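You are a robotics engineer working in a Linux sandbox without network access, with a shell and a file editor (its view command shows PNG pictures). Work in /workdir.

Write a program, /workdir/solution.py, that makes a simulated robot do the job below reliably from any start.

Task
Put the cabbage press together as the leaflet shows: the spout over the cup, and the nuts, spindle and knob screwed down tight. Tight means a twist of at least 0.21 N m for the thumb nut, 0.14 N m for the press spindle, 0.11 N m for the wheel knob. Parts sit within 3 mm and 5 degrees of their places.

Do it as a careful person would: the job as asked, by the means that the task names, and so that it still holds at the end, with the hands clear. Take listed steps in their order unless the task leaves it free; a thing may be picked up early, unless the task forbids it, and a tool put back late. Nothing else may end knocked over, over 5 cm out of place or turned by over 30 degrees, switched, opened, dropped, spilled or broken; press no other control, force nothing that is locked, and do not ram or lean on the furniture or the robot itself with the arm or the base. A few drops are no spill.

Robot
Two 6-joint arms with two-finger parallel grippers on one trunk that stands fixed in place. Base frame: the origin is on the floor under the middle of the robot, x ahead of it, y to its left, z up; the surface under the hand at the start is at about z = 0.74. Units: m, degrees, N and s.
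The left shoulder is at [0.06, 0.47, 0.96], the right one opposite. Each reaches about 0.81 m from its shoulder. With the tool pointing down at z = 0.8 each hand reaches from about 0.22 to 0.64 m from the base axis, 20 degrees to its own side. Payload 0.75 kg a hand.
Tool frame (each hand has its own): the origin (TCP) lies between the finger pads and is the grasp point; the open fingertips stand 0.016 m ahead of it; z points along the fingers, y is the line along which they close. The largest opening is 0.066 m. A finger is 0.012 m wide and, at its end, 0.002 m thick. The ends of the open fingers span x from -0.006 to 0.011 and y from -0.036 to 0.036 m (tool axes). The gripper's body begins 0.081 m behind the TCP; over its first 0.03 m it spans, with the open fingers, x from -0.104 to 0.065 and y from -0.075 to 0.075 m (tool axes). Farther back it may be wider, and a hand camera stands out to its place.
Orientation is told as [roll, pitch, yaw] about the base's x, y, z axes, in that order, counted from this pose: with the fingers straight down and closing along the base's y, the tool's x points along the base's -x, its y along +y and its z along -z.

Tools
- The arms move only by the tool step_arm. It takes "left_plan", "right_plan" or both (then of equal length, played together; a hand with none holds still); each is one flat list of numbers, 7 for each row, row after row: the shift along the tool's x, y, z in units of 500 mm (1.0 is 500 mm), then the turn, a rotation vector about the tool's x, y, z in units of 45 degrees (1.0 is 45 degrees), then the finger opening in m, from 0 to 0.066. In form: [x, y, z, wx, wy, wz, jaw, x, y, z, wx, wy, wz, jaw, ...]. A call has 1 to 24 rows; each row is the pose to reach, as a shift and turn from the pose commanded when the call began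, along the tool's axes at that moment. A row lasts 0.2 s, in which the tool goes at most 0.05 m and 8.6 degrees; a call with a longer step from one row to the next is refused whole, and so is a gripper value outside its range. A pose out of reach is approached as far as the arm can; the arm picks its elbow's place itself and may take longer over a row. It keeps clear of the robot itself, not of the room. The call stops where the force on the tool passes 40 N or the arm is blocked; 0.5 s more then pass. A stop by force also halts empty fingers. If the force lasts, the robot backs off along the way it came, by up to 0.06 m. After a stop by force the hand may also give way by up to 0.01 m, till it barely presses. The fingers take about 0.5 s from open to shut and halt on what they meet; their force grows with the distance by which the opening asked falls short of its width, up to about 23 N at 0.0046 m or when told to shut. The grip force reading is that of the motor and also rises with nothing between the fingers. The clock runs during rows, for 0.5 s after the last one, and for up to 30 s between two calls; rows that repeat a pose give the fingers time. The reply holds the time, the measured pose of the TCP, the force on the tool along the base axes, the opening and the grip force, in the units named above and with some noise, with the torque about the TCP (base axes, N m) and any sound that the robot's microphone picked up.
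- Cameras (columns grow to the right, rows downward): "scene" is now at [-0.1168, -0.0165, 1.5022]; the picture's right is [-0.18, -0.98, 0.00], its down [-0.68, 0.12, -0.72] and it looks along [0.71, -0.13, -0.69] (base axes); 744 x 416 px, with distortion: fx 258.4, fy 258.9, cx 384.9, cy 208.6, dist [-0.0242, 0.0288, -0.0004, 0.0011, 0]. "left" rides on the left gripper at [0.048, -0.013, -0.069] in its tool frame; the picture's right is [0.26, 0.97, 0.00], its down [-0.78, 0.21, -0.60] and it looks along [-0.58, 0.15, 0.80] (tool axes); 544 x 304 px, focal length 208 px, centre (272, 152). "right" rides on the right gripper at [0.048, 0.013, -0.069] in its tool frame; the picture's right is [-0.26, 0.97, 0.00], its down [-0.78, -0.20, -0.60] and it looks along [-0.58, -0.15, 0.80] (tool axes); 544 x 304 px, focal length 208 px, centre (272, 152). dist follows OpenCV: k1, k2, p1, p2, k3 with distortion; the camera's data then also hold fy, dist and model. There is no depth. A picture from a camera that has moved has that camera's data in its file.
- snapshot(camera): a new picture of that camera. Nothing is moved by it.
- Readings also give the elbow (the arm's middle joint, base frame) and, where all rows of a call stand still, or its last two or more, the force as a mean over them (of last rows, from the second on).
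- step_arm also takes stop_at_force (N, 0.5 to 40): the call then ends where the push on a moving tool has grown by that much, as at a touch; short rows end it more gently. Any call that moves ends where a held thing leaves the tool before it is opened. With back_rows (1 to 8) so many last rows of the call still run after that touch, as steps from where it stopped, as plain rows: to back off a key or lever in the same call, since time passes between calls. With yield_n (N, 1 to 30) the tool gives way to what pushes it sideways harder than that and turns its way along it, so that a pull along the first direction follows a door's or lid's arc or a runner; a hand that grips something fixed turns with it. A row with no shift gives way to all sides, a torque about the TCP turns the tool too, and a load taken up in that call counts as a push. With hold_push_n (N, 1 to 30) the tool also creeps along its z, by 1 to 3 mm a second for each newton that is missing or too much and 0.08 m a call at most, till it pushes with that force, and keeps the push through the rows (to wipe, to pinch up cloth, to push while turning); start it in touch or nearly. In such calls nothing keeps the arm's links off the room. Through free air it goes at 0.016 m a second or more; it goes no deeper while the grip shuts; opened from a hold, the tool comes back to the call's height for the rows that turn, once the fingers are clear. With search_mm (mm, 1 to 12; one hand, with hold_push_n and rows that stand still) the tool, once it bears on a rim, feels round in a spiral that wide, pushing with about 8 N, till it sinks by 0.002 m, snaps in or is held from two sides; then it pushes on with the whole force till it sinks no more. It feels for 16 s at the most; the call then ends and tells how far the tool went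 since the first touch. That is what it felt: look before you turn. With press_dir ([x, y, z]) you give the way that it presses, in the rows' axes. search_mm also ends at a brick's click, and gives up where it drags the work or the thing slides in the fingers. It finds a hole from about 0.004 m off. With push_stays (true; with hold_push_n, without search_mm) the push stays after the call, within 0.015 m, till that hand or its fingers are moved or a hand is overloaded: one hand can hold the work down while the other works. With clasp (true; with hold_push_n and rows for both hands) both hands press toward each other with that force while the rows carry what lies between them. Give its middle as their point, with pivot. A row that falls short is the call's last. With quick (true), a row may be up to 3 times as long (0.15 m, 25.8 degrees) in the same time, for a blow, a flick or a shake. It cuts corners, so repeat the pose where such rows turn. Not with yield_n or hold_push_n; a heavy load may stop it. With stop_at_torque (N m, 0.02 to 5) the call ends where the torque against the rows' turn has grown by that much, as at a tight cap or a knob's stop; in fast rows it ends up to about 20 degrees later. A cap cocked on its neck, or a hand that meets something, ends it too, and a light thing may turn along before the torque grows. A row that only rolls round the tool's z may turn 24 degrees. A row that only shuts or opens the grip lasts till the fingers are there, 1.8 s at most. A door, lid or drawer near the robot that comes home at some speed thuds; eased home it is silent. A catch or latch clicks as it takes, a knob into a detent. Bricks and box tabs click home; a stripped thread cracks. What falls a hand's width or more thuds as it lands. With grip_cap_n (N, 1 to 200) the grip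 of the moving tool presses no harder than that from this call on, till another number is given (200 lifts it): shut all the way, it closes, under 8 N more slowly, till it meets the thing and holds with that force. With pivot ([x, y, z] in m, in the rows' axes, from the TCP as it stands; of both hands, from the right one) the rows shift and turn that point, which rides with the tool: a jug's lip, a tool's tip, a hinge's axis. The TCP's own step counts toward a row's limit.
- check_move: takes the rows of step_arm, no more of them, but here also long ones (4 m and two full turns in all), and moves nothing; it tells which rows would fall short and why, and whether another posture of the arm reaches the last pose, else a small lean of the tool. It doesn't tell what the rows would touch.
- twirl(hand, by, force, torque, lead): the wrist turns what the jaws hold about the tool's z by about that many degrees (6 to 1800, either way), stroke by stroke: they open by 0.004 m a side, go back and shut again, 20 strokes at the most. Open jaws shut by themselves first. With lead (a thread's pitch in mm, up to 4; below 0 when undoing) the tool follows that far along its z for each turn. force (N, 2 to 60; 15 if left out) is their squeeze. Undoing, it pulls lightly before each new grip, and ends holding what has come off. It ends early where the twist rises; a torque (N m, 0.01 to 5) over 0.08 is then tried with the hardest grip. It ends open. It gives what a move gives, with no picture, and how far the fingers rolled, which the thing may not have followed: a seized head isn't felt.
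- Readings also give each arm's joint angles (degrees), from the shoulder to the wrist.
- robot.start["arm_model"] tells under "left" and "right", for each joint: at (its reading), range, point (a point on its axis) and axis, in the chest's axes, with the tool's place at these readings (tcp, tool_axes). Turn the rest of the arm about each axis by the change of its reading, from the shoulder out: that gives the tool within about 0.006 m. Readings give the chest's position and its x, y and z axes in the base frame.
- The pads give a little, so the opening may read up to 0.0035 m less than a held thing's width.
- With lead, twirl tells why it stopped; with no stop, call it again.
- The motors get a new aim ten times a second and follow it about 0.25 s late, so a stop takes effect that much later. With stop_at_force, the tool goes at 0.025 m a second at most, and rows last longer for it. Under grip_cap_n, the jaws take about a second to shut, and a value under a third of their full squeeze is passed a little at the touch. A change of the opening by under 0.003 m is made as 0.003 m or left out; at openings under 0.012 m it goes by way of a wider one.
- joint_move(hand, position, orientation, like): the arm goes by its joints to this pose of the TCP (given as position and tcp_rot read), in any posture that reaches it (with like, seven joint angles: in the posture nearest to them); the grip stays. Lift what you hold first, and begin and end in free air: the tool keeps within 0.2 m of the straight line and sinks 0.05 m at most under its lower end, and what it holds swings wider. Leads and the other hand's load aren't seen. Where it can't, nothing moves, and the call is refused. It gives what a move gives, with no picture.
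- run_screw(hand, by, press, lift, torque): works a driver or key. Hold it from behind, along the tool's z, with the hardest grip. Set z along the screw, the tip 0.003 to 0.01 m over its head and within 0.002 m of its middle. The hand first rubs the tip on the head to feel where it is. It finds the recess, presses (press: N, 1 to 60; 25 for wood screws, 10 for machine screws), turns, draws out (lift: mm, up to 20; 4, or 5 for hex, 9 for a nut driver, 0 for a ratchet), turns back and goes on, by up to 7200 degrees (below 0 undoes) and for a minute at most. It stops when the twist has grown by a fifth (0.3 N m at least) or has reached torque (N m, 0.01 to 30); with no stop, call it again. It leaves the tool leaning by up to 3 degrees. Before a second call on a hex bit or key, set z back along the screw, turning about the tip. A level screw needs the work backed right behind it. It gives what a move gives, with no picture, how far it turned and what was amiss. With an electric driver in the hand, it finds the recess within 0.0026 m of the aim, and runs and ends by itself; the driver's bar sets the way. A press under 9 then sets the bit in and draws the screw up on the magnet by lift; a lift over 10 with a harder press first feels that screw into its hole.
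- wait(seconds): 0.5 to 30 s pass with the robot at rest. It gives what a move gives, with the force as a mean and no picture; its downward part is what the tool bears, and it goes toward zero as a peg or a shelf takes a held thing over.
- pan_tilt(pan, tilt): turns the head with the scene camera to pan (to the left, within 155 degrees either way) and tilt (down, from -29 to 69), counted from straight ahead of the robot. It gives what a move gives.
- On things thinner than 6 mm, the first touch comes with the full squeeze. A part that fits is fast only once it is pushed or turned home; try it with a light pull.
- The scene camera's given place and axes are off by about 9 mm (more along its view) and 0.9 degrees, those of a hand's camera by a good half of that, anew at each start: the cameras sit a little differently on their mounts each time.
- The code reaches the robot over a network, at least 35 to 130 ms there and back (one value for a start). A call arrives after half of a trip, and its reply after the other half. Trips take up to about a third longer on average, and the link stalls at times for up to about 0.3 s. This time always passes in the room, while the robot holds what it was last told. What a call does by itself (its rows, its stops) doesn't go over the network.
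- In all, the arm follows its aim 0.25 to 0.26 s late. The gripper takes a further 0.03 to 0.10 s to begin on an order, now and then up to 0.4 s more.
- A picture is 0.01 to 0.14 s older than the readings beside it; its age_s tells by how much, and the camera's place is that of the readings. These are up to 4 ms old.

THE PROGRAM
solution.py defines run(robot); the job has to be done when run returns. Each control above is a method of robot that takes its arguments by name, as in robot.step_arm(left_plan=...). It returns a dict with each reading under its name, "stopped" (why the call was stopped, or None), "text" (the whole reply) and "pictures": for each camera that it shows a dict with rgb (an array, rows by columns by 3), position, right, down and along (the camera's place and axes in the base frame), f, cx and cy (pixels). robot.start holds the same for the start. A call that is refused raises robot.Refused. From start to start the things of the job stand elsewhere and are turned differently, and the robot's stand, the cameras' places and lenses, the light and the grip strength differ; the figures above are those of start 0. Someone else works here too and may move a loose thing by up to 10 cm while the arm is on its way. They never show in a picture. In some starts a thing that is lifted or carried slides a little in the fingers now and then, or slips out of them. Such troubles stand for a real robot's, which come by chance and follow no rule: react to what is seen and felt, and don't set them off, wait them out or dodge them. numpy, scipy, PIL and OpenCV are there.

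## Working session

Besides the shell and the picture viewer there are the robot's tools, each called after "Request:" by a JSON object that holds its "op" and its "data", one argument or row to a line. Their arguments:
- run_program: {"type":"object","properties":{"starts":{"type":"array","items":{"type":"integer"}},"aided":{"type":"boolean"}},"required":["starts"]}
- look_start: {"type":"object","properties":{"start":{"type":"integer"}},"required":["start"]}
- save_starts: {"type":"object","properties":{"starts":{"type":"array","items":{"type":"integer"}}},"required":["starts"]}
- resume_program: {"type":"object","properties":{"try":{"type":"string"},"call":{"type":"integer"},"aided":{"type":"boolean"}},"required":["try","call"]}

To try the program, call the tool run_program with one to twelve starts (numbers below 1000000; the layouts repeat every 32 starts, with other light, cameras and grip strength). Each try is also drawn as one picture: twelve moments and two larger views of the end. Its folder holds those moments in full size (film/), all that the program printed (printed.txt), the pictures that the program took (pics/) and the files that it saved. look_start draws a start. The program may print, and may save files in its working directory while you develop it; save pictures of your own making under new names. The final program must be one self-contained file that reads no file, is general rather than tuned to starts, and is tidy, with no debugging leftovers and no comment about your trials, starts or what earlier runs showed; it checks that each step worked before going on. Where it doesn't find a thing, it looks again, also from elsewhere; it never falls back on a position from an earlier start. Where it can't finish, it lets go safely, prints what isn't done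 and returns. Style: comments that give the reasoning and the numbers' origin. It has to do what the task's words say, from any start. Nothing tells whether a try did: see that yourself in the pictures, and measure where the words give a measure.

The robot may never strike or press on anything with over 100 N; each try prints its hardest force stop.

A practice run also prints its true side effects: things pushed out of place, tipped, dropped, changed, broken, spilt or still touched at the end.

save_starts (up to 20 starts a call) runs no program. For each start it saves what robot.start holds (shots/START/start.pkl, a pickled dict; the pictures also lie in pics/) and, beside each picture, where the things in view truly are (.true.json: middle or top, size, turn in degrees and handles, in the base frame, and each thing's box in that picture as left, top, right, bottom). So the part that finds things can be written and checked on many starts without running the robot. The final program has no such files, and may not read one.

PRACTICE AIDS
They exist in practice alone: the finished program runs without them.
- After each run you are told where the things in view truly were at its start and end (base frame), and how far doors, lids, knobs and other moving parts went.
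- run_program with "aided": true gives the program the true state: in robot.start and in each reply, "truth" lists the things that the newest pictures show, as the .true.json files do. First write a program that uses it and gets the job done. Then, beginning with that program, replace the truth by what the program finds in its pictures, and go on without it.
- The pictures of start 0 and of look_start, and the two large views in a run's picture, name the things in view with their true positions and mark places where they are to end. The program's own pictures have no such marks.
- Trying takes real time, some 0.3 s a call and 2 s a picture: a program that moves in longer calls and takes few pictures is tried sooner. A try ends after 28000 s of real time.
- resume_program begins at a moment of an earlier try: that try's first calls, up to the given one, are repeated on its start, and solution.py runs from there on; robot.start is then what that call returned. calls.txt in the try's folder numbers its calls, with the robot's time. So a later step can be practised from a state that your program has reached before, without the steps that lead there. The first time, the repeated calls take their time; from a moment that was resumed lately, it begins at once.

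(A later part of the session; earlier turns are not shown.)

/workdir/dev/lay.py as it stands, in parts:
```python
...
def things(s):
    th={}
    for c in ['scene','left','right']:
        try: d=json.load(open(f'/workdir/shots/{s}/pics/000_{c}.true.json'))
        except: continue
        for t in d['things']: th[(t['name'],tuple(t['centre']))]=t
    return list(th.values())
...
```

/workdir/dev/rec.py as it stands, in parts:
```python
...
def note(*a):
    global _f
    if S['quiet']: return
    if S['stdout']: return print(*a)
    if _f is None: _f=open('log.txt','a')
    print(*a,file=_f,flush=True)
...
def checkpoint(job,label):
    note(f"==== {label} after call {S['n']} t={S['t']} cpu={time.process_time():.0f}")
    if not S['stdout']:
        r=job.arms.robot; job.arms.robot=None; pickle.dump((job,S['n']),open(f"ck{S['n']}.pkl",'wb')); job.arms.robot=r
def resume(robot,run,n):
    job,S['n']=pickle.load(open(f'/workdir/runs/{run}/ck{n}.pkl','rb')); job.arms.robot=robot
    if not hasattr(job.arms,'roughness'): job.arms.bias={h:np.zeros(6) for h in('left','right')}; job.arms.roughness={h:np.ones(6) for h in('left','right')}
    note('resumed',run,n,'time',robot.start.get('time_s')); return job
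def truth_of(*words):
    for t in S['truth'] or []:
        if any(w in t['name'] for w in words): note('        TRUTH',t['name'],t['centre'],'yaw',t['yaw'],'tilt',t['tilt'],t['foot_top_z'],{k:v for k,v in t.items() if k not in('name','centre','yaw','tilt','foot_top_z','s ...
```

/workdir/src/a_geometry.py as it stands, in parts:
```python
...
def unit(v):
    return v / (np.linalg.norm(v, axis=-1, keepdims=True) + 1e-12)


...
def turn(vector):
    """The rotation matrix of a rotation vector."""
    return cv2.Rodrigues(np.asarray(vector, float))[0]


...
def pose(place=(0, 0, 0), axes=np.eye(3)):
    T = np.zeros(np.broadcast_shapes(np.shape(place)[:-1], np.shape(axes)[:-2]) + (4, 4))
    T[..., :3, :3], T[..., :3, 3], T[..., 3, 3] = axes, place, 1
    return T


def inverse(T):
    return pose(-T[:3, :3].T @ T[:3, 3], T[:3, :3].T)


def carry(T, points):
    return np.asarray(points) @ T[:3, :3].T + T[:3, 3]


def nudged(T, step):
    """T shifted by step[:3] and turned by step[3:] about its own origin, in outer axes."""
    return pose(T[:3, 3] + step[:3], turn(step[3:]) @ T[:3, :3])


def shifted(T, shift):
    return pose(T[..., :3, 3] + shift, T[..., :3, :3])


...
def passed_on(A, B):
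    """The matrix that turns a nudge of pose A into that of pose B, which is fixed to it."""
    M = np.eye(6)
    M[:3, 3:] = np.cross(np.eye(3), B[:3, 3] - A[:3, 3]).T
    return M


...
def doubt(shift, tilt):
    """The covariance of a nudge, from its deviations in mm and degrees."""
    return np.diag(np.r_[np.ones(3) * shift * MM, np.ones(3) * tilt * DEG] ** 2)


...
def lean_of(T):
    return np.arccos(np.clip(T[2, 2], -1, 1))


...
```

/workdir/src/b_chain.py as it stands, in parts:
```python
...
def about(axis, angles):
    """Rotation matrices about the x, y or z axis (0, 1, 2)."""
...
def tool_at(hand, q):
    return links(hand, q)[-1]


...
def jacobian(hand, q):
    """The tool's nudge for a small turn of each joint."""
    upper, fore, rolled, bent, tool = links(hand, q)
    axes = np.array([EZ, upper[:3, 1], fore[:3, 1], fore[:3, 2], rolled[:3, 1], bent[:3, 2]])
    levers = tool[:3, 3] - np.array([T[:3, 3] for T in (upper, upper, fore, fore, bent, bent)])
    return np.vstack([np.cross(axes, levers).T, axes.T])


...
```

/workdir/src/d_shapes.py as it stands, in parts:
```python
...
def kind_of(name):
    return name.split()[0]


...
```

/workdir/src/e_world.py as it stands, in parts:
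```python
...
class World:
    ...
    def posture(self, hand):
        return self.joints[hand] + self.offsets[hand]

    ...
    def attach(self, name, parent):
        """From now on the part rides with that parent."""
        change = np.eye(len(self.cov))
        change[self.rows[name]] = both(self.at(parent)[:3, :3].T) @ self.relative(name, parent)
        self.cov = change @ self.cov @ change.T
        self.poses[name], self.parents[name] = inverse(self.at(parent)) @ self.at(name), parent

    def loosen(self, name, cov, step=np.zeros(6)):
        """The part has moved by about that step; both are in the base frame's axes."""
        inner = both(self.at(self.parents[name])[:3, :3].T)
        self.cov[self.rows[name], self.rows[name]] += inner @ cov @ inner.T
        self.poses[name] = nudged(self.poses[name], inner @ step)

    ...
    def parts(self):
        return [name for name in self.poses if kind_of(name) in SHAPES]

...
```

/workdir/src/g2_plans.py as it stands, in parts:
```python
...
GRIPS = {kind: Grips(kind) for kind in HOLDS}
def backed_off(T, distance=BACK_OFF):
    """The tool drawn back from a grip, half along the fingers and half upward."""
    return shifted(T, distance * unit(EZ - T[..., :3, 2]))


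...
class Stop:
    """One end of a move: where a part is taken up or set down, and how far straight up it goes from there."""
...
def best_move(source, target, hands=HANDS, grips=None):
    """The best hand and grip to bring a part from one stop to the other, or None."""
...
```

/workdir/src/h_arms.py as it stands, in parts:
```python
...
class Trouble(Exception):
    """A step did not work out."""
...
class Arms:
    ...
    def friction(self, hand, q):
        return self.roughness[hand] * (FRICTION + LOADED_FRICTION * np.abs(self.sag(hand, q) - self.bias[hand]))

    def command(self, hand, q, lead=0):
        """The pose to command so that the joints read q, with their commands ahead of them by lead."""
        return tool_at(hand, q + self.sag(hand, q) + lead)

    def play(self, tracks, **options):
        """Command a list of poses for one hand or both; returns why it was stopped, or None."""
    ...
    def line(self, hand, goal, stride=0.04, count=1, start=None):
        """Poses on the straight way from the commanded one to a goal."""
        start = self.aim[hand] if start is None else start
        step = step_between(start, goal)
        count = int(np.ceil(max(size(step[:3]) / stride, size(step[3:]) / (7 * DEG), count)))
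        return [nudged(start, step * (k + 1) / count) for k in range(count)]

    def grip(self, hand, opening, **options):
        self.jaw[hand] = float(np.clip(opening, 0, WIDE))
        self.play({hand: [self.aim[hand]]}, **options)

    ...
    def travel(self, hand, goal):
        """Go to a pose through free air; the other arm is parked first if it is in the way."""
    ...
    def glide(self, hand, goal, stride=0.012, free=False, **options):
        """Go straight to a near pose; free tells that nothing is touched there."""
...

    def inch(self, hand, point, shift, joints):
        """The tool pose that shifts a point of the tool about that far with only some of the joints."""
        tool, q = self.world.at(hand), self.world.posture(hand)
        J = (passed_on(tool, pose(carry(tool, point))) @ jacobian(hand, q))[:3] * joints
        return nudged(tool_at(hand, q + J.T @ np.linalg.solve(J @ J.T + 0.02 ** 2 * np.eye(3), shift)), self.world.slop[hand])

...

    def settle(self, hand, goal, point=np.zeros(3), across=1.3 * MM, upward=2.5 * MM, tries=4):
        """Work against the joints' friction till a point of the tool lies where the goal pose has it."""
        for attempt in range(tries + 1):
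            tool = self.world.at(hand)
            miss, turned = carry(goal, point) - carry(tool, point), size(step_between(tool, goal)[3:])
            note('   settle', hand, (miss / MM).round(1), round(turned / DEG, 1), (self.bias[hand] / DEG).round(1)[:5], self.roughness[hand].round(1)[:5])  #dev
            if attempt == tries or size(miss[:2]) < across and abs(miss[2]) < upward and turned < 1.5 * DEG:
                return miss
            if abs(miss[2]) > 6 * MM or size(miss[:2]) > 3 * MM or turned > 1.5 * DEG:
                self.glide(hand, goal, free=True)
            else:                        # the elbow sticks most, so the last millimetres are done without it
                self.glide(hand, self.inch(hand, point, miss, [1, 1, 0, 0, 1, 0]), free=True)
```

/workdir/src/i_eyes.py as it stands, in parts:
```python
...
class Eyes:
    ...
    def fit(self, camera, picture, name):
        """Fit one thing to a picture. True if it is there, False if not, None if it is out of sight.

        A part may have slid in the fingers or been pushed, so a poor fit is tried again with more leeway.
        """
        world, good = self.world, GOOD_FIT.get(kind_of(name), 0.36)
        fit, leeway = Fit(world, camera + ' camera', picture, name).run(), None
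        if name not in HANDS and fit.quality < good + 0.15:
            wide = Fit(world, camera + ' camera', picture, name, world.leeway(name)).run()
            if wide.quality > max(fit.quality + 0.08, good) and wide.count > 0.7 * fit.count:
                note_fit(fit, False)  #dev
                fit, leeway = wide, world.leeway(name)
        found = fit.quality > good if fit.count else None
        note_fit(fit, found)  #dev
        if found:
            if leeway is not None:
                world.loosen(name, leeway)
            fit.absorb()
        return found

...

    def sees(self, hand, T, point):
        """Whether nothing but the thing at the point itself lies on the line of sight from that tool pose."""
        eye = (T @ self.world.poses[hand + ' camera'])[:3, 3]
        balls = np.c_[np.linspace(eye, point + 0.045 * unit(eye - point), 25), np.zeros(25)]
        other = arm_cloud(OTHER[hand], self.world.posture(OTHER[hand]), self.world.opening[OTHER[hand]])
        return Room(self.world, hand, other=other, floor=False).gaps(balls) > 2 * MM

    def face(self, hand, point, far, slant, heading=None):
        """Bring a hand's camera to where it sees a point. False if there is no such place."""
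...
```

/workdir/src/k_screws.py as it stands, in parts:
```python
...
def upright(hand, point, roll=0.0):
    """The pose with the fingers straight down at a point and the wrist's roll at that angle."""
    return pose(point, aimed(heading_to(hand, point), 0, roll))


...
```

```bash
cd /workdir; python - <<'E'
p='src/h_arms.py'; s=open(p).read()
a=s.index("    def inch(self"); b=s.index("    def settle(self")
s=s[:a]+'''    def inch(self, hand, point, shifts, joints=(1, 1, 0, 0, 1, 0)):
        """Changes of only some joints that shift a point of the tool about that far. The elbow sticks most."""
        tool = self.world.at(hand)
        J = (passed_on(tool, pose(carry(tool, point))) @ jacobian(hand, self.world.posture(hand)))[:3] * joints
        return shifts @ np.linalg.solve(J @ J.T + 0.02 ** 2 * np.eye(3), J)

    def shift_joints(self, hand, change, stride=0.012, **options):
        return self.glide(hand, nudged(tool_at(hand, self.world.posture(hand) + change), self.world.slop[hand]), stride, **options)

    def dip(self, hand, point, depth, **options):
        """Lower the tool by the shoulder alone. Near the shoulder's height that is straight down, and no other joint comes unstuck."""
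        level = abs(carry(self.world.at(hand), point)[2] - SHOULDER[hand][2]) < 0.1
        return self.shift_joints(hand, self.inch(hand, point, -depth * EZ, (0, 1, 0, 0, not level, 0)), 0.004, **options)

    def wiggle(self, hand, point, middle, radius, press):
        """Lead a point of the tool once round a middle and back to it, while it bears on something by that overtravel."""
        angles = np.linspace(0, 2.5 * np.pi, 11) + self.world.random.uniform(0, 2 * np.pi)
        ring = np.vstack([radius * np.c_[np.cos(angles), np.sin(angles), 0 * angles], np.zeros((2, 3))])
        shifts = (middle - carry(self.world.at(hand), point)) * [1, 1, 0] + ring - press * EZ
        q = self.world.joints[hand] + self.inch(hand, point, shifts)
        ways = np.tanh((np.diff(q, axis=0, prepend=self.world.joints[hand][None]) + [0, 0.06 * DEG, 0, 0, 0, 0]) / (0.03 * DEG))
        return self.play({hand: list(self.command(hand, q, self.friction(hand, q) * ways))})

'''+s[b:]
s=s.replace('''            else:                        # the elbow sticks most, so the last millimetres are done without it
                self.glide(hand, self.inch(hand, point, miss, [1, 1, 0, 0, 1, 0]), free=True)
''','''            else:
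                self.shift_joints(hand, self.inch(hand, point, miss), free=True)
''')
open(p,'w').write(s)
p='src/i_eyes.py'; s=open(p).read()
s=s.replace("        if name not in HANDS and fit.quality < good + 0.15:","        if name not in HANDS and world.parents[name] != 'base' and fit.quality < good + 0.15:")
s=s.replace('''    def sees(self''','''    def look_at_press(self, camera, *names):
        """The same for the press as far as it stands, and the named things."""
        built = [name for name in self.world.parts() if self.world.parents[name] == 'base' and name not in names]
        return self.look(camera, 'base', *built[::-1], *names)

    def sees(self''')
open(p,'w').write(s)
E
cat > src/j_skills.py <<'E'
from i_eyes import *

# ----------------------------------------------------------------------------
# Taking parts up and putting them in their places.
# ----------------------------------------------------------------------------

# Where a part's foot comes to rest, in mm from the pedestal's foot; the yaws that it may have there, in
# degrees (None: any); how far above that it meets its guide; and its play there. A screw is put
# on the start of its thread, and sinks by the thread's length when it is turned.
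Seat = namedtuple('Seat', 'place yaws entry play')
SEATS = {'cup': Seat((-77.5, 0, 13.8), None, 4.5, 1.2), 'pan': Seat((0, 0, 40), (180,), 6, 0.6),
         'basket': Seat((0, 0, 50), None, 5, 1), 'plunger': Seat((0, 0, 55), None, 57, 1.5),
         'sleeve 1': Seat((0, ROD_Y, 14), None, 153, 0.8), 'sleeve 2': Seat((0, -ROD_Y, 14), None, 153, 0.8),
         'beam': Seat((0, 0, 135), (90, -90), 32, 0.5),
         'nut 1': Seat((0, ROD_Y, 158), None, 9, 0.3), 'nut 2': Seat((0, -ROD_Y, 158), None, 9, 0.3),
         'spindle': Seat((0, 0, 151), None, 0, 0.5), 'wheel': Seat((0, 0, 176), None, 26, 1), 'knob': Seat((0, 0, 198), None, 4, 0.5)}
HOVER = 0.025                            # a part arrives this far over its guide
PRESS = 5 * MM                           # overtravel that makes the soft arm bear on a thing with about 3 N


class Lost(Trouble):
    """A part is not where it was thought to be."""


def seat_poses(name):
    """The poses that a part may have in the press, in the base's frame."""
    seat = SEATS[name]
    return np.array([pose(np.multiply(seat.place, MM), about(2, yaw * DEG)) for yaw in seat.yaws or range(0, 360, 15)])


def levelled(T):
    """The same pose, tipped upright."""
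    return pose(T[:3, 3], turn(unit(np.cross(T[:3, 2], EZ)) * lean_of(T)) @ T[:3, :3])


class Carrying:
    """One part on its way in one hand."""

    def __init__(self, arms, eyes, name, hand):
        self.arms, self.eyes, self.world, self.name, self.hand = arms, eyes, arms.world, name, hand
        self.grips, self.cameras = GRIPS[kind_of(name)], [hand]
        self.parent, self.target = None, None

    def check(self, stopped, doing):
        if stopped:
            raise Trouble(f'{doing} the {self.name}: {stopped}')

    def take(self, grip, rise):
        """Grip the part and lift it straight up."""
        arms, world, name, hand = self.arms, self.world, self.name, self.hand
        arms.jaw[hand] = self.grips.opening
        arms.travel(hand, backed_off(world.at(name) @ grip))
        for distance in (0.02, 0):
            if not self.eyes.look(hand, name):
                raise Lost(f'the {name} is not where it was')
            arms.settle(hand, backed_off(world.at(name) @ grip, distance), across=1.5 * MM, tries=2 if distance else 4)
        self.eyes.look(hand, name)
        arms.grip(hand, 0)
        if abs(world.opening[hand] - self.grips.width + 1 * MM) > 3.5 * MM:
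            raise Trouble(f'the grip on the {name} is {world.opening[hand] / MM:.0f} mm wide')
        world.attach(name, hand)
        world.loosen(name, world.play(name, (0.7, 2, 0.7), (1, 1.5, 1)))
        self.check(arms.glide(hand, shifted(world.at(hand), rise * EZ)), 'lifting')
        self.eyes.look(hand, name)

    def aim_at(self, parent, target):
        self.parent, self.target = parent, target

    def foot(self):
        return self.world.poses[self.name][:3, 3]

    def miss(self):
        """Where the part's foot is, seen from its target."""
        return self.world.at(self.name)[:3, 3] - (self.world.at(self.parent) @ self.target)[:3, 3]

    def tool_for(self, height):
        return shifted(self.world.at(self.parent) @ self.target, height * EZ) @ inverse(self.world.poses[self.name])

    def look(self):
        for camera in self.cameras:
            self.eyes.look_at_press(camera, self.name) if self.parent else self.eyes.look(camera, self.name)
        note('   AT', self.name, (self.miss() / MM).round(1), 'lean', (self.world.at(self.name)[:2, 2] / DEG).round(1))  #dev

    def arrive(self, height, watched):
        """Carry the part to that height over its target; the other hand's camera may come to watch."""
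        world = self.world
        self.arms.travel(self.hand, self.tool_for(height))
        world.loosen(self.name, world.play(self.name, (0.3, 0.1, 0.3), (0.7, 0.7, 0.3)))
        if watched:
            self.call_watcher(height - HOVER)

    def call_watcher(self, height):
        point = (self.world.at(self.parent) @ self.target)[:3, 3] + height * EZ
        if len(self.cameras) == 1 and self.eyes.face(OTHER[self.hand], point, 0.2, 55 * DEG):
            self.cameras.append(OTHER[self.hand])

    def line_up(self, height):
        """Bring the part over its guide, by what the cameras see."""
        for above, across in ((12 * MM, 2 * MM), (5 * MM, 1 * MM)):
            self.look()
            if self.miss()[2] > height + above - 4 * MM or above < 6 * MM:
                self.arms.settle(self.hand, self.tool_for(height + above), self.foot(), across, upward=3 * MM)

    def bear_down(self, height, within):
        """Lower the part to that height, and wiggle it while it is held up. True if it got there."""
        arms = self.arms
        self.check(arms.dip(self.hand, self.foot(), self.miss()[2] - height + PRESS), 'lowering')
        for radius in (1.2, 2.2, 3.2):
            note('   DOWN', self.name, (self.miss() / MM).round(1), 'wanted', height / MM)  #dev
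            if self.miss()[2] < height + within:
                break
            middle = (self.world.at(self.parent) @ self.target)[:3, 3]
            self.check(arms.wiggle(self.hand, self.foot(), middle, radius * MM, PRESS + 1 * MM), 'wiggling')
        self.world.loosen(self.name, self.world.play(self.name, (0.5, 0.1, 0.5), (0.5, 1, 0.3)))
        self.look()
        return self.miss()[2] < height + within

    def enter(self, entry):
        """Get the part into the guide that begins that far over its target."""
        depth = min(entry, 4 * MM)
        for _ in range(4):
            self.line_up(entry)
            if self.bear_down(entry - depth, 1.5 * MM):
                return
            self.check(self.arms.dip(self.hand, self.foot(), -0.008), 'lifting')
            self.call_watcher(entry)
        raise Trouble(f'the {self.name} does not go in')

    def sink(self):
        """Lower the part along its guide, by stretches short enough that a jam stays gentle."""
        for _ in range(9):
            left = self.miss()[2]
            if left < 10 * MM:
                break
            wanted = max(left - 0.035, 5 * MM)
            self.check(self.arms.glide(self.hand, self.tool_for(wanted), 0.008), 'lowering')
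            if self.miss()[2] > wanted + 8 * MM:
                self.bear_down(self.miss()[2] - 4 * MM, 1.5 * MM)
        if self.miss()[2] > 1 * MM and not self.bear_down(0, 1.5 * MM):
            raise Trouble(f'the {self.name} does not go all the way down')

    def release(self):
        arms, world = self.arms, self.world
        arms.aim[self.hand], here = arms.aim[self.hand], arms.command(self.hand, world.joints[self.hand])
        arms.play({self.hand: arms.line(self.hand, here)})         # no push is left that would jerk the opening fingers
        world.attach(self.name, None)
        arms.grip(self.hand, self.grips.opening)
        world.loosen(self.name, doubt(1, 1.5))
        arms.glide(self.hand, backed_off(world.at(self.hand)))
        self.look()
E
cat >> dev/exp.py <<'E'
def fix(w,name):
    w.attach(name,'base')
def place(j,name,hands=HANDS,watched=False,upright=False):
    w,a,e=j.world,j.arms,j.eyes; entry=SEATS[name].entry*MM
    m=best_move(Stop(w,name,w.at(name),.04),Stop(w,name,w.at('base')@seat_poses(name),entry+HOVER,upright),hands); note('MOVE',name,m.hand,m.cost)
    c=Carrying(a,e,name,m.hand); c.take(m.grip,.04); c.aim_at('base',inverse(w.at('base'))@m.goal); c.arrive(entry+HOVER,watched); j.c=c; return c
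E
cat > solution.py <<'E'
import sys; sys.path.insert(0,'/workdir/dev')
from exp import *
def run(robot):
    j=resume(robot,'045_start7',532); w=j.world; a=j.arms; name='wheel'; h='right'; e=j.eyes
    for n in('cup','pan','basket','plunger','sleeve 1','sleeve 2','beam','nut 2','spindle'): fix(w,n)
    c=Carrying(a,e,name,h); c.aim_at('base',pose((0,0,.176),j.seat[:3,:3])); c.enter(.026); truth_of('hand wheel'); c.sink(); truth_of('hand wheel'); c.release(); truth_of('hand wheel'); fix(w,name); checkpoint(j,'wheel')
    c=place(j,'knob',('left',),True); c.line_up(.004); truth_of('knob'); checkpoint(j,'knob over')
    c.bear_down(-.004,1.5*MM); truth_of('knob'); c.release(); truth_of('knob'); checkpoint(j,'knob on')
E
```

```text
(no output)
```

Request:
{"op": "resume_program", "data": {
  "try": "045_start7",
  "call": 532,
  "aided": true
}}

```text
start 7: the program crashed; ended at 817 s after 0 calls; force stops 0; side effects: cp wheel is still touched; picture: runs/048_start7/film.png
truly, at the start (base frame, m): juice cup middle [0.356, 0.288, 0.753], turned 63.0 degrees; juice pan middle [0.335, 0.474, 0.755], turned -17.0 degrees; slatted press basket middle [0.497, 0.325, 0.771], turned 174.0 degrees; press plunger middle [0.276, -0.071, 0.772], turned -90.0 degrees; column sleeve middle [0.506, -0.073, 0.812], turned -83.0 degrees; column sleeve middle [0.513, -0.128, 0.812], turned -83.0 degrees; cross beam middle [0.367, -0.142, 0.748], turned -93.0 degrees; hand wheel middle [0.269, -0.186, 0.747], turned -107.0 degrees; thumb nut middle [0.559, 0.132, 0.747], turned 41.0 degrees; thumb nut middle [0.244, 0.024, 0.747], turned -93.0 degrees; press spindle middle [0.593, -0.195, 0.753], turned 23.0 degrees; wheel knob middle [0.266, 0.339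, 0.751], turned 47.0 degrees; press base middle [0.419, 0.11, 0.823], turned -90.0 degrees; peg board middle [0.514, -0.133, 0.758], turned -83.0 degrees; press leaflet middle [0.706, 0.134, 0.873], turned -91.0 degrees; red dip pot middle [0.52, 0.57, 0.762], turned -90.0 degrees
truly, at the end (base frame, m): juice cup middle [0.368, 0.11, 0.767], turned 45.0 degrees; juice pan middle [0.435, 0.11, 0.795], turned -90.0 degrees; slatted press basket middle [0.445, 0.11, 0.821], turned 91.0 degrees; press plunger middle [0.446, 0.108, 0.827], turned -60.0 degrees; column sleeve middle [0.445, 0.195, 0.814], turned -147.0 degrees; column sleeve middle [0.445, 0.025, 0.814], turned -45.0 degrees; cross beam middle [0.445, 0.11, 0.883], turned -90.0 degrees; hand wheel middle [0.444, 0.111, 0.955], turned 105.0 degrees; thumb nut middle [0.559, 0.132, 0.747], turned 41.0 degrees; thumb nut middle [0.445, 0.195, 0.898], turned -150.0 degrees; press spindle middle [0.445, 0.11, 0.902], turned 35.0 degrees; wheel knob middle [0.266, 0.339, 0.751], turned 47.0 degrees; press base middle [0.419, 0.11, 0.823], turned -90.0 degrees; press leaflet middle [0.706, 0.134, 0.873], turned -91.0 degrees; peg board middle [0.511, -0.132, 0.758], turned -82.0 degrees
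Traceback (most recent call last):
  File "solution.py", line 4, in run
    j=resume(robot,'045_start7',532); w=j.world; a=j.arms; name='wheel'; h='right'; e=j.eyes
  File "/workdir/dev/rec.py", line 39, in resume
    job,S['n']=pickle.load(open(f'/workdir/runs/{run}/ck{n}.pkl','rb')); job.arms.robot=robot
               ~~~~~~~~~~~^^^^^^^^^^^^^^^^^^^^^^^^^^^^^^^^^^^^^^^^^^^^^
AttributeError: Can't get attribute 'Hands' on <module 'j_skills' from '/workdir/src/j_skills.py'>
```

```bash
cd /workdir; grep -E "AT |DOWN|TRUTH|STOP|====|MOVE|NO " runs/048*/log.txt | tr -s ' ' | cut -c1-110;  cat runs/048*/printed.txt | tail -3
```

```text
    job,S['n']=pickle.load(open(f'/workdir/runs/{run}/ck{n}.pkl','rb')); job.arms.robot=robot
               ~~~~~~~~~~~^^^^^^^^^^^^^^^^^^^^^^^^^^^^^^^^^^^^^^^^^^^^^
AttributeError: Can't get attribute 'Hands' on <module 'j_skills' from '/workdir/src/j_skills.py'>grep: runs/048*/log.txt: No such file or directory
```

```bash
cd /workdir; ls; wc -l src/*.py dev/*.py; cat solution.py
```

```text
bak
crop.py
dev
geo.pkl
kin0.py
lst.py
mounts.pkl
pics
runs
shots
solution.py
src
start0
v
views.pkl
   214 src/a_geometry.py
    79 src/b_chain.py
   183 src/c_pictures.py
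    88 src/d_shapes.py
   144 src/e_world.py
    55 src/f_sight.py
   123 src/g2_plans.py
    60 src/g_room.py
   239 src/h_arms.py
    77 src/i_eyes.py
   150 src/j_skills.py
   103 src/k_screws.py
    10 dev/aimerr.py
    61 dev/ba.py
    20 dev/bench.py
    16 dev/calw.py
    12 dev/err.py
    38 dev/err2.py
   105 dev/exp.py
    41 dev/fing.py
    29 dev/fric.py
    49 dev/geo.py
    20 dev/guard.py
    16 dev/lag.py
    14 dev/lags.py
    20 dev/lay.py
    11 dev/mont.py
    52 dev/proto.py
    44 dev/rec.py
    32 dev/sag.py
    31 dev/shape.py
    22 dev/show.py
    14 dev/showfit.py
    17 dev/stick.py
     9 dev/stick2.py
    10 dev/t1.py
    43 dev/t2.py
    15 dev/t3.py
    15 dev/t4.py
    65 dev/xl.py
     9 dev/zoom.py
  2355 total
import sys; sys.path.insert(0,'/workdir/dev')
from exp import *
def run(robot):
    j=resume(robot,'045_start7',532); w=j.world; a=j.arms; name='wheel'; h='right'; e=j.eyes
    for n in('cup','pan','basket','plunger','sleeve 1','sleeve 2','beam','nut 2','spindle'): fix(w,n)
    c=Carrying(a,e,name,h); c.aim_at('base',pose((0,0,.176),j.seat[:3,:3])); c.enter(.026); truth_of('hand wheel'); c.sink(); truth_of('hand wheel'); c.release(); truth_of('hand wheel'); fix(w,name); checkpoint(j,'wheel')
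    c=place(j,'knob',('left',),True); c.line_up(.004); truth_of('knob'); checkpoint(j,'knob over')
    c.bear_down(-.004,1.5*MM); truth_of('knob'); c.release(); truth_of('knob'); checkpoint(j,'knob on')
```

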